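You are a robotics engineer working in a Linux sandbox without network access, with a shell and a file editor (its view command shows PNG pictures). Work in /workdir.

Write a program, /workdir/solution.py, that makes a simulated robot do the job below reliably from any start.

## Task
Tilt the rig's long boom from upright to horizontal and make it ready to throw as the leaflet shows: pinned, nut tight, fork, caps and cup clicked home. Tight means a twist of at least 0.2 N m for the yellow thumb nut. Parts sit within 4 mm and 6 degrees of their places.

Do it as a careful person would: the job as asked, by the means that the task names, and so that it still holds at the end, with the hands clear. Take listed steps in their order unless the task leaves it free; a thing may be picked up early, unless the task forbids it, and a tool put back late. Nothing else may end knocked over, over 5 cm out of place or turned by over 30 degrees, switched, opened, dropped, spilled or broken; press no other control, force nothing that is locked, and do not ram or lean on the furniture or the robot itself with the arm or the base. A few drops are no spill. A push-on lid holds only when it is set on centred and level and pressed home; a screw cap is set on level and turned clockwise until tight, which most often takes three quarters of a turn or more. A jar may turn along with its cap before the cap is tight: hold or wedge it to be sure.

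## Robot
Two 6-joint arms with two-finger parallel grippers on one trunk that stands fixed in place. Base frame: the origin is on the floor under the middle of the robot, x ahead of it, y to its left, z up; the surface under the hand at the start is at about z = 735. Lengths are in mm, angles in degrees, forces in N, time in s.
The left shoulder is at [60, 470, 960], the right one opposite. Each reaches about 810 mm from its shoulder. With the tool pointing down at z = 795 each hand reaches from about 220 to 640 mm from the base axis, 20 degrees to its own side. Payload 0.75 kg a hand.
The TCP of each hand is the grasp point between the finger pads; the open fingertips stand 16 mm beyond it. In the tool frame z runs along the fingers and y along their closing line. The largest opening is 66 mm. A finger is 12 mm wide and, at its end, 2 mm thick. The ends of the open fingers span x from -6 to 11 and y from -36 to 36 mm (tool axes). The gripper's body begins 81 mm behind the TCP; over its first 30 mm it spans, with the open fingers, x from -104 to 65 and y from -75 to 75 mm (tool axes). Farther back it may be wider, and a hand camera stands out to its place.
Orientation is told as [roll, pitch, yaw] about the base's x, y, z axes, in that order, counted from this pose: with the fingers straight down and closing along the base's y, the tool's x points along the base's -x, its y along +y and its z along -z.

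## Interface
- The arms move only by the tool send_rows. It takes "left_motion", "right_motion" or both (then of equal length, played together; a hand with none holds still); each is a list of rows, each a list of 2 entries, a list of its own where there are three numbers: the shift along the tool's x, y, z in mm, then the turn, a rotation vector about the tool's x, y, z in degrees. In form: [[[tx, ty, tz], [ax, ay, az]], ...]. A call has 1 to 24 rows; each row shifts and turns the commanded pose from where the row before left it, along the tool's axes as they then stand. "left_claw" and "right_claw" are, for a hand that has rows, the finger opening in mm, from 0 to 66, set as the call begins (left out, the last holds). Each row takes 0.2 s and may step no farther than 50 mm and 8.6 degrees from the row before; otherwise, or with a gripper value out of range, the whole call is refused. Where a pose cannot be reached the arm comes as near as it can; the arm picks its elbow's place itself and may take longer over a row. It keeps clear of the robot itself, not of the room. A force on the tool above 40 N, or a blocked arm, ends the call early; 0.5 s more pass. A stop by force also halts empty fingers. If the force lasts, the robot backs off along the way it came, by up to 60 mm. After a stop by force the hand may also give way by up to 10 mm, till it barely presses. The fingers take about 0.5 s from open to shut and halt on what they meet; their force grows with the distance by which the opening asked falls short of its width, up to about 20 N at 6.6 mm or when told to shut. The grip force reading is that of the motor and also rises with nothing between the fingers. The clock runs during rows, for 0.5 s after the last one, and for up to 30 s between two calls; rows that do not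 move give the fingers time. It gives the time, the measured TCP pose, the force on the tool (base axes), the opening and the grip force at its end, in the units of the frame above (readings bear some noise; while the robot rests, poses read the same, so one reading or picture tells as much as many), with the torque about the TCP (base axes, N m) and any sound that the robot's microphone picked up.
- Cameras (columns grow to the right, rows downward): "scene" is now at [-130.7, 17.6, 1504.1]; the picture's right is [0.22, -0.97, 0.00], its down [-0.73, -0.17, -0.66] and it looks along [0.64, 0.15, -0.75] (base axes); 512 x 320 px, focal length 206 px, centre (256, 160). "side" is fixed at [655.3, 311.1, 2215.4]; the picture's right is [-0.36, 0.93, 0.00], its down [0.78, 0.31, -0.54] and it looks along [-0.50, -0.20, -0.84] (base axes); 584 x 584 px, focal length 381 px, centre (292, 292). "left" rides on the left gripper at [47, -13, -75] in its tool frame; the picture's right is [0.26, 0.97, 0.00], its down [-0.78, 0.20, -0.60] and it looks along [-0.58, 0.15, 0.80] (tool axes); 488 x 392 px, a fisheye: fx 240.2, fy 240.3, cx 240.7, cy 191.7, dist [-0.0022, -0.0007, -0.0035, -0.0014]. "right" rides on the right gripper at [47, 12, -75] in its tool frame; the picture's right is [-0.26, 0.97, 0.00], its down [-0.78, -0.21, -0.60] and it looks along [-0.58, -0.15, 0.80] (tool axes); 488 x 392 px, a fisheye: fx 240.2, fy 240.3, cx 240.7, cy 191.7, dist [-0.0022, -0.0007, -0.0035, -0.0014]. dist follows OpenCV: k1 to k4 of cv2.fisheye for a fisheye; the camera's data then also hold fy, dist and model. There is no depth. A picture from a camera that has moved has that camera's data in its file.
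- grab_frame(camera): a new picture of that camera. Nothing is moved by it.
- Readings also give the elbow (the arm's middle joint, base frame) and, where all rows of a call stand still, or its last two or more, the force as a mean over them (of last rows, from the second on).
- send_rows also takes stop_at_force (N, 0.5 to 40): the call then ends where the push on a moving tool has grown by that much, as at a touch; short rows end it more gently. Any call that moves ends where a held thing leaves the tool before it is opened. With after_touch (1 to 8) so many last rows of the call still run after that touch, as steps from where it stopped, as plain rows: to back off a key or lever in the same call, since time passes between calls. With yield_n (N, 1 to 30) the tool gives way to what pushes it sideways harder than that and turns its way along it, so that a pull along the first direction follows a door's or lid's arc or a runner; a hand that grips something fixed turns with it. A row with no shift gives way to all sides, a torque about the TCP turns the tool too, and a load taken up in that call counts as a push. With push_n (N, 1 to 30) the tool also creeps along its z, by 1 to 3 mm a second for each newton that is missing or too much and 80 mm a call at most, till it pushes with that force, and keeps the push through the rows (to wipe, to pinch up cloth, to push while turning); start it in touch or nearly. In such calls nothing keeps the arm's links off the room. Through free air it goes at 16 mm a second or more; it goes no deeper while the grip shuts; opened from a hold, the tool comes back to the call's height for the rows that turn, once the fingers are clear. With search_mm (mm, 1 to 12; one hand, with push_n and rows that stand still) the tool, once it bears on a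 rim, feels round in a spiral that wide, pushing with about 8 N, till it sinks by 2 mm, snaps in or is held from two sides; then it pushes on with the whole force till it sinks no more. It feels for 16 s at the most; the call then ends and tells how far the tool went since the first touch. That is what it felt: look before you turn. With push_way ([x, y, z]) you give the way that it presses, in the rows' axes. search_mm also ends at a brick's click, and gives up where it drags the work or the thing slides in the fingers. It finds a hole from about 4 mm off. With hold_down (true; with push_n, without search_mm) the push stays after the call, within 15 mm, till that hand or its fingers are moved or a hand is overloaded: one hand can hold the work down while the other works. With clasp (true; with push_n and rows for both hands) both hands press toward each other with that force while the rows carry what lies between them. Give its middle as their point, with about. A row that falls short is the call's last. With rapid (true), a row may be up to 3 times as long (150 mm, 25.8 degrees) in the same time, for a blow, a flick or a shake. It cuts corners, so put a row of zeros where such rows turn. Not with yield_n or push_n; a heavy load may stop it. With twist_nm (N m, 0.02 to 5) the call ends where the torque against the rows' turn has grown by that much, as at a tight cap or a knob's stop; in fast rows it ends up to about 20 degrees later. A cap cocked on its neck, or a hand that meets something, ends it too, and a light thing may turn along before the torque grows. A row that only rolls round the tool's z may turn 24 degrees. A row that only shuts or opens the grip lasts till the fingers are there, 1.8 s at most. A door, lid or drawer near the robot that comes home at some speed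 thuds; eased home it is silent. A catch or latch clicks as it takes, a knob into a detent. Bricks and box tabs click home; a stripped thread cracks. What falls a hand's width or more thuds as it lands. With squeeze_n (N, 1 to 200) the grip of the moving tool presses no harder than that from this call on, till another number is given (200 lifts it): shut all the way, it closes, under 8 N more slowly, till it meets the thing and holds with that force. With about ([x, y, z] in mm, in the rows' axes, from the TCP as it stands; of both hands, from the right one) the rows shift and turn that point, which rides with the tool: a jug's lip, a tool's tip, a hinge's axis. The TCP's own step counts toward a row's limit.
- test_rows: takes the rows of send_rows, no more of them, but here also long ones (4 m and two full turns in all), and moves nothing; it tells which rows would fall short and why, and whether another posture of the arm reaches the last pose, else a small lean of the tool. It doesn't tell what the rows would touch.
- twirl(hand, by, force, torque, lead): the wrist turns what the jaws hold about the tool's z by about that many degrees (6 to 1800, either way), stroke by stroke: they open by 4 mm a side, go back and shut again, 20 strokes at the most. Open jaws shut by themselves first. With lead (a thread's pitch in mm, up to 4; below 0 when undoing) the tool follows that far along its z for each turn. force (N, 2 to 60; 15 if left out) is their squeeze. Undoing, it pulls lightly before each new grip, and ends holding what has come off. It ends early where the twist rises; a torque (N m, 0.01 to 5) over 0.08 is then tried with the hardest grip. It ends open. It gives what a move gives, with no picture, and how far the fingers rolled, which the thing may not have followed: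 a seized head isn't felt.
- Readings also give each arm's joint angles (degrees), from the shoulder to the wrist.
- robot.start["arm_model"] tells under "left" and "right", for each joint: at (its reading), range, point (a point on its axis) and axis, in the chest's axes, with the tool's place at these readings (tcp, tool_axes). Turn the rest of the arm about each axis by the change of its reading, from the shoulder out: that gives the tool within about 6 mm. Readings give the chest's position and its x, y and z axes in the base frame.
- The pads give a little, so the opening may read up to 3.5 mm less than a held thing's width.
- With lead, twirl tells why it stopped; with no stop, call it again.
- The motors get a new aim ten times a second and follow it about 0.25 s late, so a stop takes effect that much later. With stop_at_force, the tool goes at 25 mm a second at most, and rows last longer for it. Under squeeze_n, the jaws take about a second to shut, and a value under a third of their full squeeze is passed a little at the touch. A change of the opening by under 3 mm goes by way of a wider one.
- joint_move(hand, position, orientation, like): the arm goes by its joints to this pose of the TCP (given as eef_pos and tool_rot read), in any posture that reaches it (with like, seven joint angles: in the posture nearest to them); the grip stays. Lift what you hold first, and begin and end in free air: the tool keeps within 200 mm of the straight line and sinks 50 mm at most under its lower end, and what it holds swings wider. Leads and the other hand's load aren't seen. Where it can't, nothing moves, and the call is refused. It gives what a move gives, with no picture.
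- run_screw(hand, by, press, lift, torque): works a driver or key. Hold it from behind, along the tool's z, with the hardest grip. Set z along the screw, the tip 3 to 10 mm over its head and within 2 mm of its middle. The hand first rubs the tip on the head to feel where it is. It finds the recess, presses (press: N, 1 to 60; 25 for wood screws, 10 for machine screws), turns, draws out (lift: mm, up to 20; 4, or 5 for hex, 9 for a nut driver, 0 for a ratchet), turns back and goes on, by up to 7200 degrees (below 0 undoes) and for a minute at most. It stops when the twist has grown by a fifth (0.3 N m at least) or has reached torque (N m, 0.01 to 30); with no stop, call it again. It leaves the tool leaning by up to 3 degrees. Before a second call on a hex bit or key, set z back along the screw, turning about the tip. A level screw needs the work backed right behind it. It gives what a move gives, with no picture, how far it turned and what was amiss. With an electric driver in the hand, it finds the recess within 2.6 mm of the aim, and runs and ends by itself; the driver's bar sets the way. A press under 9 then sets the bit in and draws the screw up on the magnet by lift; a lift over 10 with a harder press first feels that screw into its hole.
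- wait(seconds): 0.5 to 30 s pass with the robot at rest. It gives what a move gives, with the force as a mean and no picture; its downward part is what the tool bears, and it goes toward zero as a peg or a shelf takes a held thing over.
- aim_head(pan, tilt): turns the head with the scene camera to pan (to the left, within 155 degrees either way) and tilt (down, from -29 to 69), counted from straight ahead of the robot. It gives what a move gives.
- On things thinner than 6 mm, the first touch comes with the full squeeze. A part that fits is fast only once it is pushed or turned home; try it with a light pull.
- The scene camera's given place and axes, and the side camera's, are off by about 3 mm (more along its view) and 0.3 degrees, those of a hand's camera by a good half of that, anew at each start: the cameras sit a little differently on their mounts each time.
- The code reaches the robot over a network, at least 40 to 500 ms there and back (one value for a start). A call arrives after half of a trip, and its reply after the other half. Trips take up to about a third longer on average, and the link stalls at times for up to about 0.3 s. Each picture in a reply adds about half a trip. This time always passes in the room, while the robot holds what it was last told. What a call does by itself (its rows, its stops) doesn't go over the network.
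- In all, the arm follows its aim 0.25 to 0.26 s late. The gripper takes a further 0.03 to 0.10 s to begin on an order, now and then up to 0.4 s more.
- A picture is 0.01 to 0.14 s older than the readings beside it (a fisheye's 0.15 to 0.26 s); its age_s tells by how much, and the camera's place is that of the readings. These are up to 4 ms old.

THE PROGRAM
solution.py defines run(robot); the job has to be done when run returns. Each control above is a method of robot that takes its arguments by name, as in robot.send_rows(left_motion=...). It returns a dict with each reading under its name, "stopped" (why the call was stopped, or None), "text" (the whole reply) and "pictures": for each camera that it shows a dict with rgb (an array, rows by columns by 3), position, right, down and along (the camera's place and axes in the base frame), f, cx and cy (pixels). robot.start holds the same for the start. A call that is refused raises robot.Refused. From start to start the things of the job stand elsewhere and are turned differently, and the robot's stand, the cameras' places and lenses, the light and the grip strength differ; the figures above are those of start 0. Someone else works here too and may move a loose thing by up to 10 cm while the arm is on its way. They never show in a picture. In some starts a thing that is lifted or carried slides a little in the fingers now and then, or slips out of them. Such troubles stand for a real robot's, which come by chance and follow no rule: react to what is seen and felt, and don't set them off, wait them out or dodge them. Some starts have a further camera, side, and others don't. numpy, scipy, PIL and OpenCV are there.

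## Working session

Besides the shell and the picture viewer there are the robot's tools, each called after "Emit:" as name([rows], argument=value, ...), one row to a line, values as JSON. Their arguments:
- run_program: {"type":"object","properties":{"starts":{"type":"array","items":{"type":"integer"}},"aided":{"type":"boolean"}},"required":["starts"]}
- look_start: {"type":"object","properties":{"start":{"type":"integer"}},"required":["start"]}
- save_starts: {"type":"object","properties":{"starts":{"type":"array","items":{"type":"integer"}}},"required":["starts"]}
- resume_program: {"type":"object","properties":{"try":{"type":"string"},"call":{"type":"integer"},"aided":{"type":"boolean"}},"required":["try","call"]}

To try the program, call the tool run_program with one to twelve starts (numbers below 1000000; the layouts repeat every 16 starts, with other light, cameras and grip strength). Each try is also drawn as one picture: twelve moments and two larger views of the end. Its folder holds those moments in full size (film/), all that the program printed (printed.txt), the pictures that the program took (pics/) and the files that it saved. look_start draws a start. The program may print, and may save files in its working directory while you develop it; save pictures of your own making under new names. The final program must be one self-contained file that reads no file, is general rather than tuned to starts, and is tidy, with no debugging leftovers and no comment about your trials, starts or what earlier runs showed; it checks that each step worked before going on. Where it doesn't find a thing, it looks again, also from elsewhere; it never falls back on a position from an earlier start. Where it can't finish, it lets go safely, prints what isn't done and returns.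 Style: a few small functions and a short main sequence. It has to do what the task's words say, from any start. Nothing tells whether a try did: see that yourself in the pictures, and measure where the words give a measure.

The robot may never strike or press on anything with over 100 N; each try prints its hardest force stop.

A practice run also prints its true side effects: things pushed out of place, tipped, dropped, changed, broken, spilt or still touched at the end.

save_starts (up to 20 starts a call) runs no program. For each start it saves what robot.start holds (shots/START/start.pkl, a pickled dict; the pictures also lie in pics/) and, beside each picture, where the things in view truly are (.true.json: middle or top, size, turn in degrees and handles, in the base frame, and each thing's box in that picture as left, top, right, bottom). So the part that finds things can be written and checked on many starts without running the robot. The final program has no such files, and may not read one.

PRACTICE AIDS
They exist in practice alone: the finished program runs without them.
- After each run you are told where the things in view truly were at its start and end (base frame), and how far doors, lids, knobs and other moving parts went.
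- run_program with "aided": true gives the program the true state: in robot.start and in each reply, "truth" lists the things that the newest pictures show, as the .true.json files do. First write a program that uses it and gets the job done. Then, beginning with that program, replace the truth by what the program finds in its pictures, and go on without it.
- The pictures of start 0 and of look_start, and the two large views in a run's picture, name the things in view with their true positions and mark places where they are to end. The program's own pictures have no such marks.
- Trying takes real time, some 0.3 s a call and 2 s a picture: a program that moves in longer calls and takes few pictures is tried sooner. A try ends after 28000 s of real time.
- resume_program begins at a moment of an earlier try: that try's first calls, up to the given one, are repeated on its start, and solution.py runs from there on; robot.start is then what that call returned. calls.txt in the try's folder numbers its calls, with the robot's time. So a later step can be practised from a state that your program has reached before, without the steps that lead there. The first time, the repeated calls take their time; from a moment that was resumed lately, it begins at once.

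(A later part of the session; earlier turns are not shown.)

Emit:
run_program(starts=[2,5,10,11,14,15])

```text
start 2: the program ran to its end; ended at 1618 s after 845 calls; force stops 0; side effects: rig nut on the floor; picture: runs/024_start2/film.png
truly, at the start (base frame, mm): trigger pin middle [395.0, -105.0, 744.0], turned 163.0 degrees; boom extension middle [410.0, -382.0, 744.0], turned -52.0 degrees; throwing ball middle [353.0, -181.0, 761.0], turned 94.0 degrees; counterweight disc middle [459.0, 294.0, 741.0], turned -3.0 degrees; counterweight disc middle [603.0, 317.0, 741.0], turned -108.0 degrees; counterweight disc middle [465.0, 173.0, 741.0], turned -71.0 degrees; fork post middle [518.0, -79.0, 790.0], turned -67.0 degrees; locking cap middle [570.0, -252.0, 742.0], turned 46.0 degrees; ball cup middle [485.0, 59.0, 747.0], turned -137.0 degrees; yellow thumb nut middle [356.0, 102.0, 742.0], turned 49.0 degrees; rig boom middle [559.0, 99.0, 875.0], turned to 55.0 degrees (shut -8.0, open 58.0)
truly, at the end (base frame, mm): trigger pin middle [552.0, 25.0, 846.0], turned -91.0 degrees; boom extension middle [558.0, -91.0, 854.0], turned -91.0 degrees; throwing ball middle [353.0, -181.0, 761.0], turned 94.0 degrees; counterweight disc middle [558.0, 191.0, 849.0], turned 110.0 degrees; counterweight disc middle [559.0, 191.0, 861.0], turned -97.0 degrees; counterweight disc middle [558.0, 191.0, 873.0], turned -153.0 degrees; fork post middle [559.0, 25.0, 801.0], turned 88.0 degrees; locking cap middle [559.0, -23.0, 861.0], turned -79.0 degrees; locking cap middle [559.0, -59.0, 861.0], turned 34.0 degrees; ball cup middle [556.0, -157.0, 868.0], turned -88.0 degrees; yellow thumb nut middle [210.0, 334.0, 13.0], turned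 -125.0 degrees; red lead middle [402.0, -530.0, 738.0]; headlamp middle [432.0, 629.0, 750.0], turned -80.0 degrees; drive motor middle [501.0, 561.0, 752.0], turned -84.0 degrees; red plug middle [505.0, -477.0, 742.0], turned -90.0 degrees; receiver block middle [428.0, 695.0, 746.0], turned -86.0 degrees
truly, parts that move: rig boom turns from -8 (shut) to 58 (open) degrees: 55 at the start, -0.2 to 56.7 on the way, 1 at the end
Mishap: the extension has moved.
Mishap: the extension has moved.
Mishap: the nut is not on the rig.
Mishap: the nut is not to be seen.
Mishap: the nut is not to be seen.
Mishap: the nut is not to be seen.
Mishap: the nut is not to be seen.
Mishap: the nut is not to be seen.
Not done: fit the nut, tighten the nut, fit the ball.

start 5: the program ran to its end; ended at 1212 s after 683 calls; force stops 1, the hardest at 40 N; side effects: none; picture: runs/024_start5/film.png
truly, at the start (base frame, mm): trigger pin middle [485.0, 131.0, 744.0], turned -164.0 degrees; boom extension middle [357.0, -134.0, 744.0], turned -85.0 degrees; throwing ball middle [514.0, -102.0, 761.0], turned -137.0 degrees; counterweight disc middle [435.0, 328.0, 741.0], turned 118.0 degrees; counterweight disc middle [379.0, 199.0, 741.0], turned 14.0 degrees; counterweight disc middle [449.0, 418.0, 741.0], turned 117.0 degrees; fork post middle [458.0, -173.0, 798.0], turned -172.0 degrees; locking cap middle [486.0, 190.0, 742.0], turned 31.0 degrees; locking cap middle [490.0, 27.0, 742.0], turned 24.0 degrees; ball cup middle [436.0, 17.0, 747.0], turned 102.0 degrees; yellow thumb nut middle [533.0, 272.0, 742.0], turned -40.0 degrees; rig boom middle [559.0, 149.0, 875.0], turned to 55.0 degrees (shut -8.0, open 58.0)
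truly, at the end (base frame, mm): trigger pin middle [552.0, 75.0, 845.0], turned -90.0 degrees; boom extension middle [559.0, -42.0, 848.0], turned -90.0 degrees; throwing ball middle [318.0, -68.0, 761.0], turned -27.0 degrees; counterweight disc middle [435.0, 328.0, 741.0], turned 118.0 degrees; counterweight disc middle [379.0, 199.0, 741.0], turned 14.0 degrees; counterweight disc middle [449.0, 418.0, 741.0], turned 117.0 degrees; fork post middle [559.0, 75.0, 801.0], turned 90.0 degrees; locking cap middle [559.0, 27.0, 861.0], turned -49.0 degrees; locking cap middle [559.0, -9.0, 859.0], turned 49.0 degrees; ball cup middle [550.0, -34.0, 747.0], turned -61.0 degrees; yellow thumb nut middle [533.0, 272.0, 742.0], turned -40.0 degrees; red lead middle [403.0, -480.0, 738.0]; headlamp middle [432.0, 679.0, 750.0], turned -80.0 degrees; drive motor middle [501.0, 611.0, 752.0], turned -84.0 degrees; red plug middle [505.0, -532.0, 742.0], turned -90.0 degrees; red plug middle [505.0, -428.0, 742.0], turned -90.0 degrees
truly, parts that move: rig boom turns from -8 (shut) to 58 (open) degrees: 55 at the start, -0.3 to 55 on the way, -0.1 at the end
Mishap: the cup is not on the rig.
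Mishap: the cap is not between the fingers.
Mishap: the cap is not between the fingers.
Mishap: the cap is not between the fingers.
Mishap: the left arm stopped: stopped in row 3 (left hand): the force on the tool passed its limit at 40 N (the readings are from after the stop); the commanded pose is now the measured one.
Mishap: the cap is not between the fingers.
Not done: click every part home, fit the cup, fit the disc, fit the disc, fit the disc, fit the nut, tighten the nut, fit the ball.

start 10: the program ran to its end; ended at 660 s after 348 calls; force stops 0; side effects: none; picture: runs/024_start10/film.png
truly, at the start (base frame, mm): trigger pin middle [375.0, 228.0, 744.0], turned 12.0 degrees; boom extension middle [354.0, -8.0, 744.0], turned 95.0 degrees; throwing ball middle [532.0, -91.0, 761.0], turned -166.0 degrees; counterweight disc middle [466.0, 225.0, 741.0], turned -112.0 degrees; counterweight disc middle [466.0, 376.0, 741.0], turned -40.0 degrees; counterweight disc middle [492.0, 135.0, 741.0], turned 95.0 degrees; fork post middle [349.0, -259.0, 744.0], turned -59.0 degrees; locking cap middle [607.0, -32.0, 742.0], turned -78.0 degrees; locking cap middle [538.0, 259.0, 742.0], turned 178.0 degrees; ball cup middle [431.0, -37.0, 747.0], turned 39.0 degrees; yellow thumb nut middle [537.0, 335.0, 742.0], turned -175.0 degrees; rig boom middle [559.0, 149.0, 875.0], turned to 55.0 degrees (shut -8.0, open 58.0)
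truly, at the end (base frame, mm): trigger pin middle [552.0, 75.0, 845.0], turned -89.0 degrees; boom extension middle [559.0, -41.0, 849.0], turned -90.0 degrees; throwing ball middle [363.0, -204.0, 761.0], turned -62.0 degrees; counterweight disc middle [466.0, 225.0, 741.0], turned -112.0 degrees; counterweight disc middle [466.0, 376.0, 741.0], turned -40.0 degrees; counterweight disc middle [492.0, 135.0, 741.0], turned 95.0 degrees; fork post middle [559.0, 75.0, 801.0], turned -90.0 degrees; locking cap middle [607.0, -32.0, 742.0], turned -78.0 degrees; locking cap middle [559.0, 27.0, 858.0], turned -175.0 degrees; ball cup middle [431.0, -37.0, 747.0], turned 39.0 degrees; yellow thumb nut middle [537.0, 335.0, 742.0], turned -175.0 degrees; red lead middle [403.0, -480.0, 738.0]; headlamp middle [432.0, 679.0, 750.0], turned -80.0 degrees; red plug middle [505.0, -532.0, 742.0], turned -90.0 degrees; drive motor middle [501.0, 612.0, 752.0], turned -84.0 degrees; red plug middle [505.0, -428.0, 742.0], turned -90.0 degrees
truly, parts that move: rig boom turns from -8 (shut) to 58 (open) degrees: 55 at the start, -0.2 to 55 on the way, -0.1 at the end
Mishap: the pin has moved.
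Mishap: the cap is out of reach.
Mishap: the cap is out of reach.
Mishap: the cap is out of reach.
Mishap: the cap is out of reach.
Mishap: the cap is out of reach.
Mishap: the cap is out of reach.
Not done: fit the cap, fit the cup, fit the disc, fit the disc, fit the disc, fit the nut, tighten the nut, fit the ball.

start 11: the program ran to its end; ended at 1541 s after 755 calls; force stops 3, the hardest at 40 N; side effects: none; picture: runs/024_start11/film.png
truly, at the start (base frame, mm): trigger pin middle [462.0, 321.0, 744.0], turned -77.0 degrees; boom extension middle [503.0, -49.0, 744.0], turned 114.0 degrees; throwing ball middle [339.0, -49.0, 761.0], turned 36.0 degrees; counterweight disc middle [402.0, 90.0, 741.0], turned -77.0 degrees; counterweight disc middle [316.0, 325.0, 741.0], turned 118.0 degrees; counterweight disc middle [366.0, 461.0, 741.0], turned 82.0 degrees; fork post middle [408.0, -1.0, 790.0], turned -57.0 degrees; locking cap middle [332.0, 217.0, 742.0], turned 146.0 degrees; locking cap middle [533.0, 379.0, 742.0], turned -171.0 degrees; ball cup middle [428.0, 182.0, 747.0], turned -26.0 degrees; yellow thumb nut middle [440.0, 251.0, 742.0], turned 131.0 degrees; rig boom middle [509.0, 199.0, 875.0], turned to 55.0 degrees (shut -8.0, open 58.0)
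truly, at the end (base frame, mm): trigger pin middle [502.0, 220.0, 859.0], turned 90.0 degrees; boom extension middle [572.0, 194.0, 744.0], turned -81.0 degrees; throwing ball middle [339.0, -49.0, 761.0], turned 36.0 degrees; counterweight disc middle [509.0, 283.0, 793.0], turned -27.0 degrees; counterweight disc middle [509.0, 273.0, 787.0], turned 153.0 degrees; counterweight disc middle [509.0, 293.0, 800.0], turned 178.0 degrees; fork post middle [508.0, 187.0, 829.0], turned -90.0 degrees; ball cup middle [582.0, 128.0, 758.0], turned -63.0 degrees; yellow thumb nut middle [382.0, 265.0, 742.0], turned -177.0 degrees; red lead middle [353.0, -430.0, 738.0]; red plug middle [455.0, -482.0, 742.0], turned -90.0 degrees; blue plug middle [457.0, -548.0, 742.0], turned -90.0 degrees; drive motor middle [451.0, 661.0, 752.0], turned -84.0 degrees; red plug middle [455.0, -378.0, 742.0], turned -90.0 degrees; headlamp middle [382.0, 729.0, 750.0], turned -80.0 degrees; green cargo ball middle [563.0, 628.0, 769.0], turned 90.0 degrees
truly, parts that move: rig boom turns from -8 (shut) to 58 (open) degrees: 55 at the start, -0.2 to 58 on the way, 57.9 at the end
Mishap: the cap has moved.
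Mishap: the nut does not go in.
Mishap: the left arm stopped: stopped in row 16 (left hand): the force on the tool passed its limit at 40 N (the readings are from after the stop); the commanded pose is now the measured one.
Mishap: the left arm stopped: stopped in row 7 (left hand): the arm was blocked (hand on something outside); the commanded pose is now the measured one.
Mishap: the left arm stopped: stopped in row 6 (left hand): the arm was blocked (hand on something outside); the commanded pose is now the measured one.
Mishap: the left arm stopped: stopped in row 10 (left hand): the force on the tool passed its limit at 40 N (the readings are from after the stop); the commanded pose is now the measured one.
Mishap: the left arm stopped: stopped in row 10 (left hand): the force on the tool passed its limit at 40 N (the readings are from after the stop); the commanded pose is now the measured one.
Not done: click every part home, fit the nut, tighten the nut, fit the ball.

start 14: the program ran to its end; ended at 1736 s after 972 calls; force stops 1, the hardest at 40 N; side effects: none; picture: runs/024_start14/film.png
truly, at the start (base frame, mm): trigger pin middle [522.0, -180.0, 744.0], turned -30.0 degrees; boom extension middle [418.0, -336.0, 744.0], turned -25.0 degrees; throwing ball middle [512.0, 36.0, 769.0], turned -77.0 degrees; counterweight disc middle [610.0, -25.0, 741.0], turned -42.0 degrees; counterweight disc middle [379.0, 21.0, 741.0], turned 99.0 degrees; counterweight disc middle [359.0, 135.0, 741.0], turned 157.0 degrees; fork post middle [290.0, -73.0, 790.0], turned 57.0 degrees; locking cap middle [339.0, 195.0, 742.0], turned -29.0 degrees; ball cup middle [593.0, -158.0, 747.0], turned -73.0 degrees; yellow thumb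 nut middle [402.0, 321.0, 742.0], turned -171.0 degrees; rig boom middle [509.0, 149.0, 875.0], turned to 55.0 degrees (shut -8.0, open 58.0); red plug middle [455.0, -428.0, 742.0], turned -90.0 degrees; red lead middle [353.0, -480.0, 738.0]
truly, at the end (base frame, mm): trigger pin middle [501.0, 75.0, 845.0], turned 89.0 degrees; boom extension middle [509.0, -41.0, 847.0], turned -90.0 degrees; throwing ball middle [403.0, -65.0, 761.0], turned -27.0 degrees; counterweight disc middle [610.0, -25.0, 741.0], turned -42.0 degrees; counterweight disc middle [379.0, 21.0, 741.0], turned 99.0 degrees; counterweight disc middle [359.0, 135.0, 741.0], turned 157.0 degrees; fork post middle [509.0, 75.0, 801.0], turned 90.0 degrees; locking cap middle [509.0, -9.0, 859.0], turned 22.0 degrees; locking cap middle [509.0, 27.0, 861.0], turned -48.0 degrees; ball cup middle [509.0, -109.0, 855.0], turned -71.0 degrees; yellow thumb nut middle [402.0, 321.0, 742.0], turned -171.0 degrees; red lead middle [353.0, -480.0, 738.0]; red plug middle [455.0, -532.0, 742.0], turned -90.0 degrees; drive motor middle [451.0, 612.0, 752.0], turned -84.0 degrees; headlamp middle [382.0, 679.0, 750.0], turned -80.0 degrees; red plug middle [455.0, -428.0, 742.0], turned -90.0 degrees
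truly, parts that move: rig boom turns from -8 (shut) to 58 (open) degrees: 55 at the start, -0.3 to 55 on the way, -0.1 at the end
Mishap: the left arm stopped: stopped in row 2 (left hand): the force on the tool passed its limit at 40 N (the readings are from after the stop); the commanded pose is now the measured one.
Not done: click every part home, fit the disc, fit the disc, fit the disc, fit the nut, tighten the nut, fit the ball.

start 15: the program ran to its end; ended at 1800 s after 946 calls; force stops 1, the hardest at 40 N; side effects: none; picture: runs/024_start15/film.png
truly, at the start (base frame, mm): trigger pin middle [547.0, -65.0, 744.0], turned -15.0 degrees; boom extension middle [340.0, -163.0, 744.0], turned -97.0 degrees; throwing ball middle [442.0, 91.0, 761.0], turned -165.0 degrees; counterweight disc middle [439.0, 337.0, 741.0], turned 141.0 degrees; counterweight disc middle [431.0, -5.0, 741.0], turned 172.0 degrees; counterweight disc middle [416.0, 191.0, 741.0], turned 179.0 degrees; fork post middle [549.0, -323.0, 790.0], turned -90.0 degrees; locking cap middle [278.0, 112.0, 742.0], turned -115.0 degrees; locking cap middle [364.0, 92.0, 742.0], turned -72.0 degrees; ball cup middle [466.0, -125.0, 747.0], turned -113.0 degrees; yellow thumb nut middle [340.0, 172.0, 742.0], turned 51.0 degrees; rig boom middle [509.0, 149.0, 875.0], turned to 55.0 degrees (shut -8.0, open 58.0); red plug middle [455.0, -428.0, 742.0], turned -90.0 degrees
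truly, at the end (base frame, mm): trigger pin middle [502.0, 75.0, 846.0], turned -90.0 degrees; boom extension middle [508.0, -41.0, 854.0], turned -91.0 degrees; throwing ball middle [507.0, -107.0, 896.0], turned 179.0 degrees; counterweight disc middle [509.0, 241.0, 849.0], turned -176.0 degrees; counterweight disc middle [509.0, 240.0, 873.0], turned -32.0 degrees; counterweight disc middle [509.0, 241.0, 861.0], turned 111.0 degrees; fork post middle [509.0, 75.0, 801.0], turned -90.0 degrees; locking cap middle [509.0, 27.0, 861.0], turned -61.0 degrees; ball cup middle [507.0, -107.0, 868.0], turned -105.0 degrees; yellow thumb nut middle [509.0, 241.0, 886.0], turned -23.0 degrees; red lead middle [353.0, -480.0, 738.0]; red plug middle [455.0, -532.0, 742.0], turned -90.0 degrees; drive motor middle [451.0, 611.0, 752.0], turned -84.0 degrees; headlamp middle [382.0, 679.0, 750.0], turned -80.0 degrees; red plug middle [455.0, -428.0, 742.0], turned -90.0 degrees; blue plug middle [457.0, -598.0, 742.0], turned -90.0 degrees
truly, parts that move: rig boom turns from -8 (shut) to 58 (open) degrees: 55 at the start, -0.2 to 55 on the way, 1 at the end
Mishap: the cap is not to be seen.
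Mishap: the right arm stopped: stopped in row 8 (right hand): the held thing left the tool; the commanded pose is now the measured one.
Mishap: the fork has moved.
Mishap: the left arm stopped: stopped in row 7 (left hand): the force on the tool passed its limit at 40 N (the readings are from after the stop); the commanded pose is now the measured one.
Mishap: the left arm stopped: stopped in row 13 (left hand): the held thing left the tool; the commanded pose is now the measured one.
Mishap: the disc has moved.
The boom is ready to throw.
```

```bash
cd /workdir; for s in 2 5 10 11 14 15; do echo "--- $s"; grep -E '^(#####|== end|  TROUBLE|cpu|!!!)' runs/024_start$s/trace.txt | grep -v -E 'bring_forward' | awk '/^#####/{n=$0; next} /^== end/{ if (n!="") print n, $3,$4,$5,$6,$7; n=""; next} {print substr($0,1,110)}' | grep -v '^!!!' | tr '\n' ';' | sed 's/##### //g' | cut -c1-2200; echo; done
```

```text
--- 2
mount fork True t 310 call 136;lower_boom True t 362 call 161;mount pin True t 476 call 238;  TROUBLE the extension has moved;mount extension False t 491 call 243;  TROUBLE the extension has moved;mount extension False t 505 call 250;mount extension True t 566 call 298;mount cap True t 666 call 360;mount cap True t 720 call 399;mount cup True t 845 call 464;mount disc True t 916 call 515;mount disc True t 975 call 560;mount disc True t 1052 call 604;  TROUBLE the nut is not on the rig;mount nut False t 1125 call 643;  TROUBLE the nut is not to be seen;mount nut False t 1221 call 684;  TROUBLE the nut is not to be seen;mount nut False t 1310 call 723;  TROUBLE the nut is not to be seen;mount nut False t 1412 call 763;  TROUBLE the nut is not to be seen;mount nut False t 1510 call 804;  TROUBLE the nut is not to be seen;mount nut False t 1612 call 844;stand_back True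 t 1618 call 845;cpu 319;

--- 5
mount fork True t 256 call 106;lower_boom True t 308 call 131;mount pin True t 394 call 187;mount extension True t 469 call 237;mount cap True t 548 call 280;mount cap True t 680 call 354;mount cup True t 906 call 504;  TROUBLE the cup is not between the fingers;  TROUBLE the cup is not on the rig;click_home False t 1070 call 591;  TROUBLE the cap is not between the fingers;click_home False t 1105 call 611;  TROUBLE the cap is not between the fingers;click_home False t 1129 call 628;  TROUBLE the cap is not between the fingers;click_home False t 1152 call 644;  TROUBLE the left arm stopped: stopped in row 3 (left hand): the force on the tool passed its limit at 40 N (;click_home False t 1181 call 664;  TROUBLE the cap is not between the fingers;click_home False t 1206 call 682;stand_back True t 1212 call 683;cpu 159;

--- 10
mount fork True t 276 call 118;lower_boom True t 328 call 143;  TROUBLE the pin has moved;mount pin False t 334 call 146;mount pin True t 396 call 193;mount extension True t 518 call 273;mount cap True t 594 call 316;  TROUBLE the cap is out of reach;mount cap False t 650 call 347;  TROUBLE the cap is out of reach;mount cap False t 650 call 347;  TROUBLE the cap is out of reach;mount cap False t 650 call 347;  TROUBLE the cap is out of reach;mount cap False t 650 call 347;  TROUBLE the cap is out of reach;mount cap False t 650 call 347;  TROUBLE the cap is out of reach;mount cap False t 650 call 347;stand_back True t 660 call 348;cpu 139;

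--- 11
mount fork True t 304 call 118;lower_boom True t 364 call 142;mount pin True t 454 call 200;click_home True t 490 call 216;mount extension True t 635 call 292;  TROUBLE the cap has moved;mount cap False t 644 call 295;mount cap True t 706 call 334;mount cap True t 767 call 371;mount cup True t 973 call 474;mount disc True t 1044 call 519;mount disc True t 1123 call 565;mount disc True t 1228 call 629;  TROUBLE the nut does not go in;mount nut False t 1483 call 733;  TROUBLE the left arm stopped: stopped in row 16 (left hand): the force on the tool passed its limit at 40 N ;click_home False t 1520 call 749;  TROUBLE the left arm stopped: stopped in row 7 (left hand): the arm was blocked (hand on something outside);;click_home False t 1524 call 750;  TROUBLE the left arm stopped: stopped in row 6 (left hand): the arm was blocked (hand on something outside);;click_home False t 1527 call 751;  TROUBLE the left arm stopped: stopped in row 10 (left hand): the force on the tool passed its limit at 40 N ;click_home False t 1531 call 752;  TROUBLE the left arm stopped: stopped in row 10 (left hand): the force on the tool passed its limit at 40 N ;click_home False t 1535 call 753;stand_back True t 1540 call 755;cpu 199;

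--- 14
mount fork True t 282 call 144;lower_boom True t 332 call 167;mount pin True t 448 call 248;click_home True t 480 call 265;mount extension True t 547 call 308;mount cap True t 626 call 353;mount cap True t 692 call 399;mount cup True t 844 call 486;click_home True t 1042 call 597;click_home True t 1234 call 703;click_home True t 1427 call 808;click_home True t 1625 call 917;  TROUBLE the left arm stopped: stopped in row 2 (left hand): the force on the tool passed its limit at 40 N (;click_home False t 1720 call 969;stand_back True t 1736 call 972;cpu 247;

--- 15
  TROUBLE the cap is not to be seen;  TROUBLE the right arm stopped: stopped in row 8 (right hand): the held thing left the tool; the commanded po;mount fork False t 221 call 85;  TROUBLE the fork has moved;mount fork False t 268 call 101;mount fork True t 329 call 143;lower_boom True t 379 call 168;  TROUBLE the left arm stopped: stopped in row 7 (left hand): the force on the tool passed its limit at 40 N (;mount pin False t 521 call 244;mount pin True t 605 call 305;click_home True t 640 call 321;mount extension True t 724 call 372;mount cap True t 785 call 417;mount cap True t 850 call 455;mount cup True t 948 call 513;mount disc True t 1014 call 559;  TROUBLE the left arm stopped: stopped in row 13 (left hand): the held thing left the tool; the commanded pos;mount disc False t 1056 call 579;mount disc True t 1150 call 638;  TROUBLE the disc has moved;mount disc False t 1165 call 643;mount disc True t 1243 call 688;mount nut True t 1297 call 721;  TROUBLE the left arm stopped: stopped in row 9 (left hand): the torque grew by the amount asked; the command;tighten True t 1722 call 907;mount ball True t 1791 call 944;stand_back True t 1800 call 946;cpu 213;
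```

```bash
cd /workdir; cat w/tr.sh; cat w/ov.py; cat w/src/b_models.py
```

```text
#!/bin/bash
# tr.sh RUN START [from-pattern] : compact trace
f=$(printf "/workdir/runs/%03d_start%s/trace.txt" $1 $2)
sed -n "/${3:-.}/,/${4:-ZZZZ}/p" $f | grep -v '^ locate' | awk '/> reach_for/{skip=1} /< reach_for/{skip=0} !skip' | sed 's/ dq \[[^]]*\] \[[^]]*\]//; s/  */ /g; s/^ n \[[^]]*\] / n/' | awk '/^ [ns] ?\[/{printf "%s", $0; p=1; next} {if(p)print ""; p=0; print}' | grep -v '^> \|^< grip\|^< let_go\|^< line_up' | cut -c1-${W:-400}
import sys,glob
from PIL import Image, ImageDraw
run=glob.glob(f'/workdir/runs/{int(sys.argv[1]):03d}_start{sys.argv[2]}')[0]; cols=int(sys.argv[3]); sc=float(sys.argv[4])
ims=[]
for n in sys.argv[5:]:
    crop=None
    if ':' in n: n,c=n.split(':'); crop=tuple(map(int,c.split(',')))
    for k in (range(int(n.split('-')[0]),int(n.split('-')[1])+1) if '-' in n else [int(n)]):
        try: im=Image.open(f'{run}/o{k:03d}.jpg')
        except Exception: continue
        if crop: im=im.crop(crop)
        im=im.resize((int(im.width*sc),int(im.height*sc)),Image.LANCZOS); ImageDraw.Draw(im).text((2,2),str(k),fill=(255,0,0),font_size=16); ims.append(im)
w=max(i.width for i in ims);h=max(i.height for i in ims)
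M=Image.new('RGB',(w*cols,h*((len(ims)+cols-1)//cols)))
for k,i in enumerate(ims): M.paste(i,((k%cols)*w,(k//cols)*h))
M.save('/tmp/m.png')
from a_geom import *


# ---------------------------------------------------------------- the kit and the hands
# The rig's frame lies on the table under the pivot, and the boom's at the pivot; the long arm points along -y.
# A colour is (log red / green, log blue / green) in a picture balanced on the table's wood.

WOOD, BLACK, GREY, WHITE = (0.18, -0.29), (0.06, -0.1), (0.04, -0.07), (0.04, -0.11)
SAME = np.eye(4)
SPECK = Shape().box((-2, 2), (-2, 2), (-2, 2), drawn=False)
PAD = 4.2  # the middle of the finger pads, along the tool's x


def rig_shape():
    s = Shape().box((-41.8, 41.8), (-184.9, 75), (0, 8), 0.5, corner=2)
    s.holes([(x, 50 - 10 * k, 8) for x in (-34, 34) for k in range(22)], Z, 2.35)
    for x, y in itertools.product((-30, 30), (65, -175)):
        s.circle(np.array([x, y, 9.5]), Z, 3.65, 0.5)
    s.box((-16.3, 16.3), (-112.3, -87.7), (7, 22), 1)
    for g in (-1, 1):
        s.line((g * 8.3, -104.3, 22), (g * 8.3, -95.7, 22), Z, -g * X, mark=1)
        s.line((-7.3, -100 + g * 5.3, 22), (7.3, -100 + g * 5.3, 22), Z, -g * Y, mark=1)
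    for g in (-1, 1):
        s.box((g * 13.9, g * 22.1), (-6.2, 6.2), (7, 114), 0.8, corner=5)
        s.box((g * 13, g * 22), (-55, 55), (8, 21), drawn=False)
        for h in (-1, 1):
            foot, top = np.array([0, h * 40, 13.1]), np.array([0, h * 6, 71.5])
            s.box((g * 22, g * 30.1), (-4.9, 4.9), (-5, 72.6), 0.8, moved(between(Z, top - foot), foot), corner=5)
    return s.rod((-13, 0, 100), (13, 0, 100), 10, drawn=False)


def boom_shape():
    s = Shape().box((-8, 8), (-192.8, 82), (-5.9, 5.9), 0.8, corner=3)
    for g in (-1, 1):
        s.holes([(g * 8, 10 * k - 0.4, 0) for k in range(-18, 8)], g * X, 2.4)
    for y in (-148, -184):
        s.rod((0, y, 5.9), (0, y, 24.3), 2.75, (None, 0.5))
    return s.rod((0, 65, 5.9), (0, 65, 9), 12).rod((0, 65, 9), (0, 65, 57.2), 3.75, (None, 0.3))


def holder_shape():
    s = Shape().box((-29, 29), (-72, 69), (0, 8), 0.5).box((-16, 16), (-53, -29), (8, 23), 0.8)
    return s.rod((0, 32, 8), (0, 32, 12), 17, (None, 0.3)).holes([(0, 32, 12)], Z, 14)


def leaflet_shape():
    s = Shape().hull([(x, y, z) for x, z in ((0, 0), (132, 267), (193, 0)) for y in (-210, 210)])
    foot, top, front = np.array([0, 210, 1]), np.array([66, 210, 133]), unit((-2, 0, 1))
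    for g in (-1, 1):
        s.line(foot * [1, g, 1], top * [1, g, 1], front, unit(g * Y - 3 * front))
    return s.line(foot * [1, -1, 1], foot, front, unit(-Z - 3 * front))


def fork_shape():
    s = Shape((-0.38, -0.16)).box((-7.7, 7.7), (-4.8, 4.8), (0, 11.5), 0.5).box((-9, 9), (-9.05, 9.05), (10.6, 83.9), 0.8)
    for g in (-1, 1):
        s.holes([(g * 9, 0, 19.7 + 10 * k) for k in range(5)], g * X, 2.35)
    for g in (-1, 1):
        s.box((g * 9.1, g * 16.4), (-9.05, 9.05), (69.8, 111), 1.2)
        s.holes([(g * 16.4, 0, 100.4)], g * X, 3.1).holes([(g * 9.1, 0, 100.4)], -g * X, 3.1)
    return s


def pin_shape():
    s = Shape((0.76, -0.2)).box((-10, 10), (-9, 9), (-9, 9), 3)
    return s.rod((10, 0, 0), (47.3, 0, 0), 2.85, (None, None)).ball((47.3, 0, 0), 2.85)


def extension_shape():
    s = Shape(WHITE).box((-8.8, 8.8), (-148, 9.3), (0, 10.1), 0.6, corner=4)
    for z, normal in ((10.1, Z), (0, -Z)):
        s.holes([(0, 0, z), (0, -36, z)], normal, 3.25).holes([(0, -51.2 - 10 * k, z) for k in range(8)], normal, 2.55)
    return s.rod((0, -135.5, 10.1), (0, -135.5, 18), 2.9, (None, 0.5))


def round_shape(colour, radius, height, bevel, bore=None):
    s = Shape(colour).rod((0, 0, 0), (0, 0, height), radius, bevel)
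    return s.holes([(0, 0, height)], Z, bore) if bore else s


def finger_edges(opening):
    """The fingers' sharp edges in the tool's frame."""
    s = Shape().hull(np.vstack([np.eye(3), -np.ones(3)]) - 300 * Z)
    far, near, tip = np.array([-1.2, -0.1, 16.4]), np.array([8.2, 3.2, 16.4]), np.array([10, 0, 16.4])
    lines = [(far, (-27.4, 7.2, -56), 0.03, 0.85, (-0.1, -1, 0.1), (-1, 0, 0.35)),
             (near, (18.8, 25.6, -36), 0.03, 0.8, (1, 0, 0.16), (0, 1, 0.4)), (far, tip, 0.1, 0.9, -Y, Z)]
    for g, (a, b, begin, end, one, other) in itertools.product((-1, 1), lines):
        mirror = np.array([1, g, 1])
        s.line(*((a + (b - a) * t + Y * opening / 2) * mirror for t in (begin, end)), unit(one) * mirror, unit(other) * mirror)
    return s


def add_fingers(s, opening):
    blade = [(x, y, 16) for x in (-1, 10) for y in (0, 2.5)] + [(19, 5, -36), (19, 25.6, -36)]
    blade += [(x, y, -56) for x in (-27.4, 19) for y in (7.2, 25.6)]
    root = [(x, y, z) for x, z in ((18, -36), (25, -43), (28, -50), (27, -58), (22, -81), (-26, -81), (-27, -56)) for y in (6.5, 25.6)]
    for g, corners in itertools.product((-1, 1), (blade, root)):
        s.hull((corners + Y * opening / 2) * [1, g, 1])
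    return s


@functools.lru_cache(None)
def finger_shape(opening):
    """What the hand hides from its own camera."""
    return add_fingers(Shape(), opening).box((-60, -30), (-300, 300), (-111, -54), drawn=False)


@functools.lru_cache(None)
def hand_shape(sign, opening):
    s = add_fingers(Shape(), opening)
    for box in (((-24, 26), (-75, 75), (-111, -78)), ((-105, -20), (-25, 25), (-136, -98)),
                ((20, 66), (0, 26 * sign), (-100, -70)), ((-32, 32), (-32, 32), (-225, -111))):
        s.box(*box, drawn=False)
    return s


class Thing:
    """Something on the table. A part also has ways to rest, turns that leave it alike, and places to grip it.

    A grip is a point, the closing line, the width there and a cost. The nose is the point that enters its seat first.
    """

    def __init__(self, name, shape, rests=(SAME,), twins=(SAME,), grips=(), mass=0.02, nose=(0, 0, 0)):
        self.name, self.shape, self.mass, self.nose = name, shape, mass, np.array(nose, float)
        self.twins, self.grips, self.round = np.array(twins), grips, len(twins) > 4
        self.rests = [moved(T, -Z * carry(T, shape.points)[:, 2].min()) for T in rests]
        self.pose, self.fixed, self.merit, self.last = None, shape.colour is None, 0.0, None

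    def middle(self):
        return carry(self.pose, self.shape.middle)

    def lose(self):
        """Keep only where it was last."""
        if self.pose is not None:
            self.last, self.pose, self.fixed, self.merit = self.middle(), None, False, 0.0

    def holds(self):
        """Every way to hold it: the tool's poses in its frame, the widths and the costs."""
        found = []
        for (point, line, width, cost), a, (depth, shallow) in itertools.product(
                self.grips, range(0, 360, 15), ((11, 0), (7, 0.1), (4.5, 0.3), (3, 0.9))):
            T = pose(point) @ between(Y, line) @ turn(Y * a) @ shift(-PAD, 0, depth - 16)
            if min(apart(hand_shape(sign, round(width) + 4), self.shape, inv(T), 2) for sign in (-1, 1)) > 0.5:
                found.append((T, width, cost + shallow))
        return [np.array(column) for column in zip(*found)]


def boom():
    return Thing("boom", boom_shape(), grips=[((0, -y, 0), g * line, width, (170 - y) / 200) for y in (60, 130, 166) for g in (-1, 1)
                                              for line, width in ((X, 16), (Z, 11.8))])


def joint():
    """The boom's end with the extension and the inner cap on it, as something to clamp from below and above."""
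    return Thing("joint", SPECK, twins=[turn(Y * a) for a in (0, -10, 10)], grips=[((-3, 0, 0), g * Z, 36, 0) for g in (-1, 1)])


def kit():
    """The loose parts, in the leaflet's order."""
    spun = [turn(Z * a) for a in range(0, 360, 15)]
    side, over = turn(X * 90), turn(X * 180)
    fork = Thing("fork", fork_shape(), (SAME, side, turn(Y * 82.8)), (SAME, turn(Z * 180)), [
        ((0, 0, 77), Y, 18, 0), ((0, 0, 55), Y, 18, 0), ((0, 0, 52), X, 18, 0), ((0, 0, 80), X, 33, 0.1), ((0, 0, 101), X, 33, 0.5)], 0.04)
    pin = Thing("pin", pin_shape(), (SAME, turn(Y * -90)), [turn(X * a) for a in range(0, 360, 90)], [((-1, 0, 0), Y, 18, 0)], nose=(50, 0, 0))
    extension = Thing("extension", extension_shape(), (SAME, turn(Y * 90), turn(Y * -90), turn(X * -3.1) @ turn(Y * 180)), nose=(0, -18, 0),
                      grips=[((0, y, z), g * X, 17.6, cost) for y, cost in ((-18, 0.8), (-45, 0), (-70, 0.3), (-100, 1.5))
                             for z in (6, 8) for g in (-1, 1)])
    cap = round_shape(BLACK, 7.4, 14, (0.3, 1.7))
    caps = [Thing("cap", cap, (SAME, side), spun, [((0, 0, 8), Y, 15, 0)]) for _ in range(2)]
    cup = round_shape((0.46, 0.16), 23, 24, (0.5, 0.5), 20).holes([(0, 0, 9.8)], Z, 3.35)
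    cup = Thing("cup", cup, (SAME, over, side), spun, [((0, 0, 14), Y, 46, 0)])
    disc = round_shape(GREY, 25, 11.9, (0.7, 0.7), 4.75)
    discs = [Thing("disc", disc, (SAME,), spun, [((0, 0, 7), Y, 50, 0)], 0.15) for _ in range(3)]
    nut = Thing("nut", round_shape((0.2, -0.95), 12.8, 15, (0.8, 0.8), 4.4), (SAME, side), spun, [((0, 0, 9), Y, 25, 0)])
    ball = Thing("ball", Shape((0.6, -0.74)).ball((0, 0, 0), 26), (SAME,), spun, [((0, 0, 0), Y, 52, 0)])
    return [fork, pin, extension, *caps, cup, *discs, nut, ball]
```

```bash
cd /workdir; W=330 w/tr.sh 24 2 'mount nut' | sed '/== end/q'; echo; W=330 w/tr.sh 24 11 'mount nut' | sed '/== end/q' | head -70
```

```text
##### mount nut
pick nut left [ 7. 0. 19. -0. -165. -0.] [-47. 49. 75. -9. 68. -36.]
< reach_for None 18s
 mv [-0. 0. 30.] miss [-0.4 2.3 -0.1] F [-1.2, 0.8, -4.8] o 24.6
 mv [194.9 99. 145.9] miss [ 0.3 1.6 -1.2] F [2.5, 0.6, 2.1] o 24.6
look left 4.8s [ -25. 39. 57. -10. 74. -124.] 
 feel 78 [-0.2 0.1 0.9 -0.1 -1.2 -0. ] 13/924 14/941 
 mv [0.4 2.1 3. ] miss [ 1.4 1. -2.8] F [13.3, -7.1, 1.4] o 24.6
 mv [ 1.4 0.8 -14.7] miss [-0. 0.4 -0.6] F [1.4, -1.1, 3.2] o 24.6
look left 2.8s [ -25. 39. 60. -11. 71. -123.] 
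 feel 79 [-0.4 0.2 1.1 -0. -2.2 -0. ] 13/893 14/901 
 glide 7.5 [ 0.1 -0.4 -16. ] rot [-0.1 0.9 -0.2]
 n[ -0. -0.4 -12. ] 1 n[ -0.3 -0.5 -10.5] 2 n[-0. -0.6 -8.2] 1 n[-0.4 -0.4 -7.3] 1 n[-0.4 -0.3 -5.8] -0 n[-0.6 -0.1 -5.7] 0 n[-0.8 0.1 -5. ] -0 n[-0.8 0.1 -4.6] 5 n[-0.1 -0.2 -2.3] -1
 glide -> True
 glide 1.5 [ 0. -0. -2.3] rot [0.4 1.4 0.1]
 n[ 0.1 0.1 -2.2] 2 n[-0.3 0.2 -2. ] 4
 glide -> True
< enter None 23s
 seek [-0.7 -0.2 1.2] 17s [-26.9, 7.6, 10.3] the left tool went since the first touch: [0.7, 0.2, -0.2]
 s[2] [-0.1 -0. 0.1] [-22.5, 5.5, 9.1]
< press None 3s
 s[0] [-0.1 -0.2 0.2] [-23.1, 5.5, 0.9]
 mv [-3.3 12.9 43. ] miss [-10.3 -10.9 3.4] F [0.4, 0.6, -5.5] o 36.5 heard: thud
look left 80 2.6s [ -22. 37. 59. -11. 73. -121.] 
 refit nut [ 1.3 0.4 -0.6 -0.9 0.7 -0. ] 0.00 1.00 -0
 TROUBLE the nut is not on the rig
!!! Mishap: the nut is not on the rig.
== end False t 1125 call 643 tilt 0.8

##### mount nut
 mv [-83.5 -63.3 -58.5] miss [-1.7 2.3 -8. ] F [1.1, 0.2, 2.8] o 66.0
look left 78 2.9s [-27. 26. 87. -11. 77. -36.] nut* 0.60:1 bal 0.74:1
pick nut left [ 7. 0. 19. -0. -165. -0.] [-37. 34. 105. 23. 37. 104.]
< reach_for None 19s
 mv [ 0. 0. 30.] miss [-2.9 0.7 -4.7] F [-0.4, 0.8, -5.3] o 24.1
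 mv [ 75.6 50. 141.3] miss [ 1.6 -0.6 0.5] F [1.6, -0.9, 4.0] o 24.1
look left 3.4s [-15. 31. 72. -15. 83. -67.] 
 feel 81 [-0.4 0.1 0.7 -0.9 -1.5 -0.2] 14/1106 14/1116 
 mv [ 1.3 -0.5 3.8] miss [ 0.9 -0. -0.7] F [10.3, -2.7, -0.8] o 24.1
 mv [ 0.9 -0.2 -12.7] miss [ 0.1 -0.5 1.3] F [2.4, -0.7, 3.0] o 24.1
look left 3.2s [-14. 31. 73. -17. 81. -65.] 
 feel 82 [-0.3 0.1 0.6 -1.1 -1.2 -0.3] 12/1119 12/1127 
 glide 7.5 [ 0.5 -0.7 -14.3] rot [ 0.4 -0.3 -0. ]
 n[ 0.1 -0.6 -11.3] 2 n[ 0.6 -0.3 -8.6] 0 n[ 0.2 0.2 -7.1] 1 n[-0.2 0.6 -6.3] 2 n[ 0.2 0.2 -3.8] 3 n[-0.3 0. -3.6] 3 n[-0.5 0.1 -2.6] 4
 glide -> True
 glide 1.5 [-0. -0. -2.6] rot [ 0.5 -0.3 0.1]
 n[ 0.7 -0.1 -0.2] 5
 glide -> True
< enter None 18s
 STOP left send_rows [-13. 37. 81. -20. 69. -60.] [2.8, 0.2, 4.3] [0.0, 0.07, -0.05] stopped in row 2 (left hand): it sank and bears again, or is held from two sides; the commanded pose is now the measured one
 seek [ 0.8 -4.6 65.8] 22s [2.8, 0.2, 4.3] the left tool went since the first touch: [-0.3, 4.8, -66.3] heard: pop stopped in row 2 (left hand): it sank and bears again, or is held from two sides; the commanded pose is now th
 s[2] [ 0.1 -0.1 0. ] [4.8, -1.0, 4.7]
< press None 5s
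 mv [-0. 1.6 87.8] miss [ -2.1 1.6 -12.5] F [0.9, -0.8, -5.3] o 24.1
look left 4.0s [-13. 29. 74. -18. 81. -64.] 
 feel 83 [-0.6 0. 0.8 -0.3 -3.2 -0.1] 9/1199 9/1196 
 mv [-0.8 -4.7 -3.3] miss [-0.4 2. -1.3] F [-9.5, 2.3, -2.1] o 24.1
 mv [ -0.4 1.7 -13.3] miss [ 0.6 -0.4 0.4] F [1.2, -1.9, 3.0] o 24.1
look left 3.2s [-13. 32. 72. -18. 83. -65.] 
 feel 84 [-0.6 0.1 0.9 -0.4 -2.9 -0.1] 10/1179 11/1186 
 glide 7.5 [ 0.5 -0.7 -15.1] rot [ 0.5 -0.5 -0.1]
 n[ 0.1 -0.9 -10.4] 2 n[-0.4 -0.4 -9.4] 1 n[-0.3 -0.6 -7.3] 0 n[-0.2 0.4 -7.1] 1 n[-0.3 0.4 -7.1] 1 n[-0.5 0.3 -5.9] 0 n[-0.5 0.2 -5. ] 1 n[ 0.2 -0.1 -2.9] 2
 glide -> True
 glide 1.5 [-0. -0.1 -2.9] rot [ 1.1 -0.7 0.1]
 n[-0.6 0. -2.4] 2 n[ 0.2 -0.1 -0.1] 2
 glide -> True
< enter None 15s
 seek [ 3.5 -4.4 66.4] 23s [11.7, 6.6, 6.7] the left tool went since the first touch: [-4.2, 4.0, -3.6]
 s[2] [-0.4 -0.2 0.1] [12.3, 6.3, 7.6]
< press None 4s
 mv [-0. 1.7 88.3] miss [ 5.9 14.4 -9.7] F [0.3, 0.7, -4.8] o 24.1
look left 2.8s [-15. 29. 74. -18. 82. -66.] 
 feel 85 [-0.7 0.2 2.3 -1. -0.9 -0.3] 10/1115 11/1131 
 mv [10.4 8.4 0.4] miss [-0.3 0.2 -0.7] F [-7.4, 1.8, -1.6] o 24.1
 mv [ -0.4 -0.1 -12.6] miss [ 0.4 -0.4 1.1] F [0.0, 0.3, 2.6] o 24.1
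look left 2.8s [-14. 31. 74. -16. 80. -66.] 
 feel 86 [-0.6 0.1 2.1 -1. -2. -0.3] 8/1141 9/1157 
 glide 7.5 [ 0.6 -0.7 -14.7] rot [-0.2 1.2 0.2]
 n[ 0.1 -0.9 -11.6] 2 n[ 0.6 -0.4 -8.4] 2 n[-0.1 -0.2 -7.4] 1 n[-0.5 0.1 -6. ] 1 n[-0.7 0.5 -4.1] -1 n[-1.2 0.5 -3.6] 3 n[-0.3 -0.1 -2.5] 3
 glide -> True
 glide 1.5 [-0. -0. -2.5] rot [ 0.4 1.1 -0. ]
 n[-0.3 -0.1 -2.3] 2 n[-0.4 -0.1 -2.1] 0 n[-0.5 -0.1 -2.1] 2 n[-0.7 0.1 -1.3] 1
 glide -> True
< enter None 13s
 STOP left send_rows [-13. 37. 80. -17. 69. -61.] [4.0, -1.0, 3.0] [0.02, 0.17, -0.03] stopped in row 2 (left hand): it sank and bears again, or is held from two sides; the commanded pose is now the measured one
 seek [ -4.3 -10.7 71.7] 19s [4.0, -1.0, 3.0] the left tool went since the first touch: [0.2, 12.0, -10.1] stopped in row 2 (left hand): it sank and bears again, or is held from two sides; the commanded pose is now th
 s[2] [-0. 0.1 -0.1] [2.4, 0.0, 5.3]
< press None 5s
 mv [ 0.1 1.7 93.7] miss [ -2.1 1.3 -12.2] F [2.2, -1.5, -4.9] o 24.1
look left 4.1s [-13. 30. 72. -15. 82. -65.] 
 feel 87 [-0.5 -0.1 1.8 -0.3 -3.3 -0.1] 5/1133 8/1128 
 mv [ -4.8 -10.3 -3.1] miss [-0.6 0.3 0.1] F [-10.0, 2.7, -1.6] o 24.1
 mv [ -0.6 0. -11.9] miss [-0.8 0.4 -1.3] F [1.4, -0.3, 3.0] o 24.1
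look left 2.7s [-13. 32. 72. -18. 83. -65.] 
 feel 88 [-0.5 0.1 1.9 -1.2 -1.4 -0.3] 8/1122 10/1145 
 mv [-1.4 0.5 11.5] miss [ 0.3 0.9 -1.3] F [11.4, -2.6, 0.8] o 24.1
 mv [ 0.3 0.7 -13.3] miss [0.4 0.6 0.3] F [0.4, 0.2, 2.5] o 24.1
look left 2.6s [-14. 31. 74. -17. 81. -65.] 
 feel 89 [-0.6 0.1 2. -0.8 -1.4 -0.2] 7/1103 10/1125 
```

```bash
cd /workdir; for r in "23 12" "23 4" "23 7" "23 8" "23 9" "23 13" "23 1" "23 0" "23 3" "24 15"; do set -- $r; [ -f runs/0$1_start$2/trace.txt ] || continue; grep -q 'pick nut' runs/0$1_start$2/trace.txt || continue; echo "--- $r"; W=300 w/tr.sh $1 $2 'pick nut' | sed '/^look.*[0-9]\.[0-9]s.*\] $/!b' | awk '/glide 7|glide 1[0-9]|glide [5-9]/{p=1} p{print} /refit nut/{exit}' | head -16; done
```

```text
--- 23 12
 glide 7.5 [ 0.5 0.8 -14.2] rot [ 0.7 -0.4 -0. ]
 n[ 0.2 0.3 -11.1] 3 n[-0.5 -1.1 -7.7] 4 n[-0.3 -1.3 -6.5] 3 n[-0.5 -0.2 -6.7] -2 n[-0.3 0.3 -6.7] -0 n[ 0.8 -0. -3.6] 5 n[ 0.6 0. -3.4] 10 n[ 0.5 0.1 -3.4] 10 n[ 0.6 0. -3.4] 11
 glide -> False
< enter None 20s
 seek [-4.4 0.2 -2.5] 17s [-8.8, 10.9, 6.0] the left tool went since the first touch: [5.0, 0.0, -0.9]
 s[2] [-0.4 -0.6 0. ] [-3.5, 6.9, 7.9]
< press None 5s
 s[0] [-2.2 -2.8 0.4] [-4.2, 5.1, -0.3]
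 mv [ 0.8 0.7 45. ] miss [2.3 7. 3.9] F [-6.0, 5.5, -1.5] o 36.3
look left 49 3.3s [-37. 48. 36. -2. 94. -56.] 
 refit nut [ 0.5 1.9 1.1 -3. 0.4 -0. ] 0.00 0.92 -0
--- 23 9
 glide 7.5 [ -0.6 -2.5 -14.8] rot [-0.6 0.6 0.1]
 n[ 0. -0.9 -11. ] 3 n[ 0.3 -0.6 -8.5] 0 n[ 0.2 -0.4 -8.4] 1 n[-0.2 -0.1 -6.8] 1 n[-0.5 -0. -5.8] 0 n[-0.3 0.4 -4.2] 1 n[-0.5 0.5 -4. ] 0 n[-0.7 0.6 -3.8] 3 n[-1.1 0.6 -3.2] 4 n[-0.6 -0.3 -1.2] 2 n[-0.5 -0.4 -0.7] 2
 glide -> True
 glide 1.5 [-0. -0. -0.7] rot [-0.4 0.1 0.3]
 glide -> True
< enter None 33s
 seek [-0.5 -0.4 1.2] 18s [-7.2, 0.6, -1.7] the left tool went since the first touch: [-0.3, 0.4, 0.1]
 s[2] [0.1 0. 0.3] [-7.4, 1.0, -1.4]
< press None 5s
 s[0] [ 0.1 -0.1 0.9] [-5.0, -1.2, -4.3]
 mv [ 0.5 1.2 45. ] miss [-3.1 -5.3 -6.1] F [-1.0, 0.4, -4.7] o 36.0
look left 50 5.8s [-26. 32. 63. 2. 86. -24.] 
 refit nut [ 2.4 2. 1. -4.5 0.3 -0. ] 0.70 1.00 11
--- 23 1
 glide 7.5 [ 0.2 0.3 -18.1] rot [-0.3 -0.5 -0.1]
 n[ -0.9 0.7 -18.3] -0 n[ 2.4 -3. -6. ] 1 n[ 1.5 -2.3 -5.1] 1 n[ 0.2 -1.3 -5.1] 1 n[ 0.1 -0.1 -4. ] 2 n[ 0. 0.1 -3.4] 1 n[-0.1 0.4 -3.3] 2 n[-0.3 0.3 -3.2] 7
 glide -> False
< enter None 15s
 STOP left send_rows [ -35. 44. 52. -3. 83. -126.] [7.5, -4.2, 8.0] [0.1, 0.07, -0.05] stopped in row 2 (left hand): it sank and bears again, or is held from two sides; the commanded pose is now the measured one
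 seek [-0.3 -1.5 2.8] 7s [7.5, -4.2, 8.0] the left tool went since the first touch: [-0.3, 2.3, -5.7] stopped in row 2 (left hand): it sank and bears again, or is held from two sides; the commanded pose is now th
 s[2] [-0.1 0.1 0. ] [11.4, -9.5, 6.4]
< press None 4s
 s[0] [-0.1 -0.2 0.2] [7.5, -4.7, -1.5]
 mv [-1.7 2.7 44.9] miss [ -1.6 0.6 -17.5] F [-0.6, -0.3, -3.7] o 36.7
look left 42 3.1s [ -35. 41. 46. -3. 90. -126.] 
 refit nut [-0.3 0.9 -0.5 2.3 0.1 0. ] 0.89 1.00 16
--- 24 15
 glide 7.5 [ 1. -0.5 -13.5] rot [ 0.5 0.5 -0. ]
 n[ 0.5 -0.4 -8.6] 1 n[-0.2 -0. -7.5] 1 n[-0.1 -0.1 -4.5] 0 n[-0.6 0.1 -4.4] 3 n[-0.9 -0.1 -3.9] 8 n[-1.1 -0.2 -3.7] 13
 glide -> False
< enter None 11s
 STOP left send_rows [-26. 38. 63. -1. 84. -28.] [4.0, -1.5, 5.1] [-0.12, -0.07, 0.01] stopped in row 2 (left hand): it sank and bears again, or is held from two sides; the commanded pose is now the measured one
 seek [-1.8 -1.3 1.8] 4s [4.0, -1.5, 5.1] the left tool went since the first touch: [0.7, 1.3, -5.4] stopped in row 2 (left hand): it sank and bears again, or is held from two sides; the commanded pose is now th
 s[2] [-0. -0.1 0.1] [-2.7, 1.2, 3.2]
< press None 3s
 s[0] [ 0.2 -0.5 0.3] [-1.2, 0.4, -3.8]
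 mv [ 1.2 1.1 45. ] miss [ -1.9 0.7 -17.6] F [5.3, -1.9, -1.1] o 36.3
look left 95 3.0s [-26. 35. 56. -1. 92. -28.] 
 refit nut [ 0.7 0.3 -0.7 -0.3 -0.5 0. ] 0.91 1.00 18
```

```bash
cd /workdir; W=260 w/tr.sh 24 15 '##### tighten' | sed '/== end/q' | grep -E 'wring|STOP|^look|TROUBLE|glide ->' | cut -c1-150; grep -n 'heard' runs/024_start*/trace.txt | sed 's/.*start\([0-9]*\).trace.txt:\([0-9]*\):.*heard: /\1:\2 /' | cut -c1-24 | tr '\n' ';'
```

```text
look left 96 2.8s [ -27. 33. 64. 1. 86. -150.] 
 glide -> True
 wring 0.02 lag 0.4 j6 -145 o 24.6 [0.7, -0.9, 7.1]
look left 97 2.7s [ -26. 35. 64. 1. 86. -150.] 
 glide -> True
 wring 0.09 lag 0.5 j6 -144 o 24.6 [-5.0, 2.8, 1.9]
look left 98 2.4s [ -26. 35. 64. 1. 86. -151.] 
 glide -> True
 wring 0.13 lag 0.3 j6 -123 o 24.4 [2.8, 0.3, 7.3]
look left 99 2.4s [ -26. 34. 64. 1. 85. -150.] 
 glide -> True
 wring 0.10 lag 0.5 j6 -145 o 24.8 [-7.5, 4.0, -0.2]
look left 100 2.7s [ -26. 35. 64. 1. 85. -150.] 
 glide -> True
 wring 0.05 lag 0.4 j6 -144 o 24.3 [4.8, -1.4, 8.2]
look left 101 2.4s [ -26. 34. 64. 1. 85. -150.] 
 glide -> True
 wring 0.05 lag 0.4 j6 -144 o 24.1 [-1.0, 0.4, 4.0]
look left 102 2.9s [ -26. 34. 64. 1. 85. -150.] 
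 glide -> True
 wring 0.05 lag 0.2 j6 -144 o 24.3 [6.0, -2.4, 12.2]
look left 103 2.9s [ -26. 34. 63. 1. 86. -150.] 
 glide -> True
 wring 0.06 lag 0.6 j6 -145 o 24.3 [5.8, -1.8, 7.7]
 STOP left send_rows [-26. 36. 68. 1. 82. 8.] [-0.3, -0.3, 4.2] [-0.18, -0.11, -0.24] stopped in row 9 (left hand): the torque grew by the amount aske
 TROUBLE the left arm stopped: stopped in row 9 (left hand): the torque grew by the amount asked; the commanded pose is now the measured one
look left 104 3.8s [ -26. 33. 64. 0. 85. -151.] 
 glide -> True
 wring 0.44 lag 1.1 j6 -124 o 24.8 [4.2, -0.9, 4.5]
10:160 snap;10:439 snap;11:162 snap;11:268 pop;11:296 snap;11:470 snap;11:529 snap;11:660 snap;11:943 pop stopped in ro;14:197 snap;14:339 pop;14:367 snap;14:486 snap;14:555 snap;14:648 pop;14:675 snap stopped in r;14:741 pop;15:186 snap;15:411 pop;15:439 snap;15:573 snap;15:630 snap;15:712 snap;2:170 snap stopped in ro;2:473 snap;2:531 snap;2:613 snap;2:876 thud;2:885 thud;5:148 snap;5:382 snap;5:486 snap;5:573 pop;5:656 pop;5:681 snap;5:724 pop;
```

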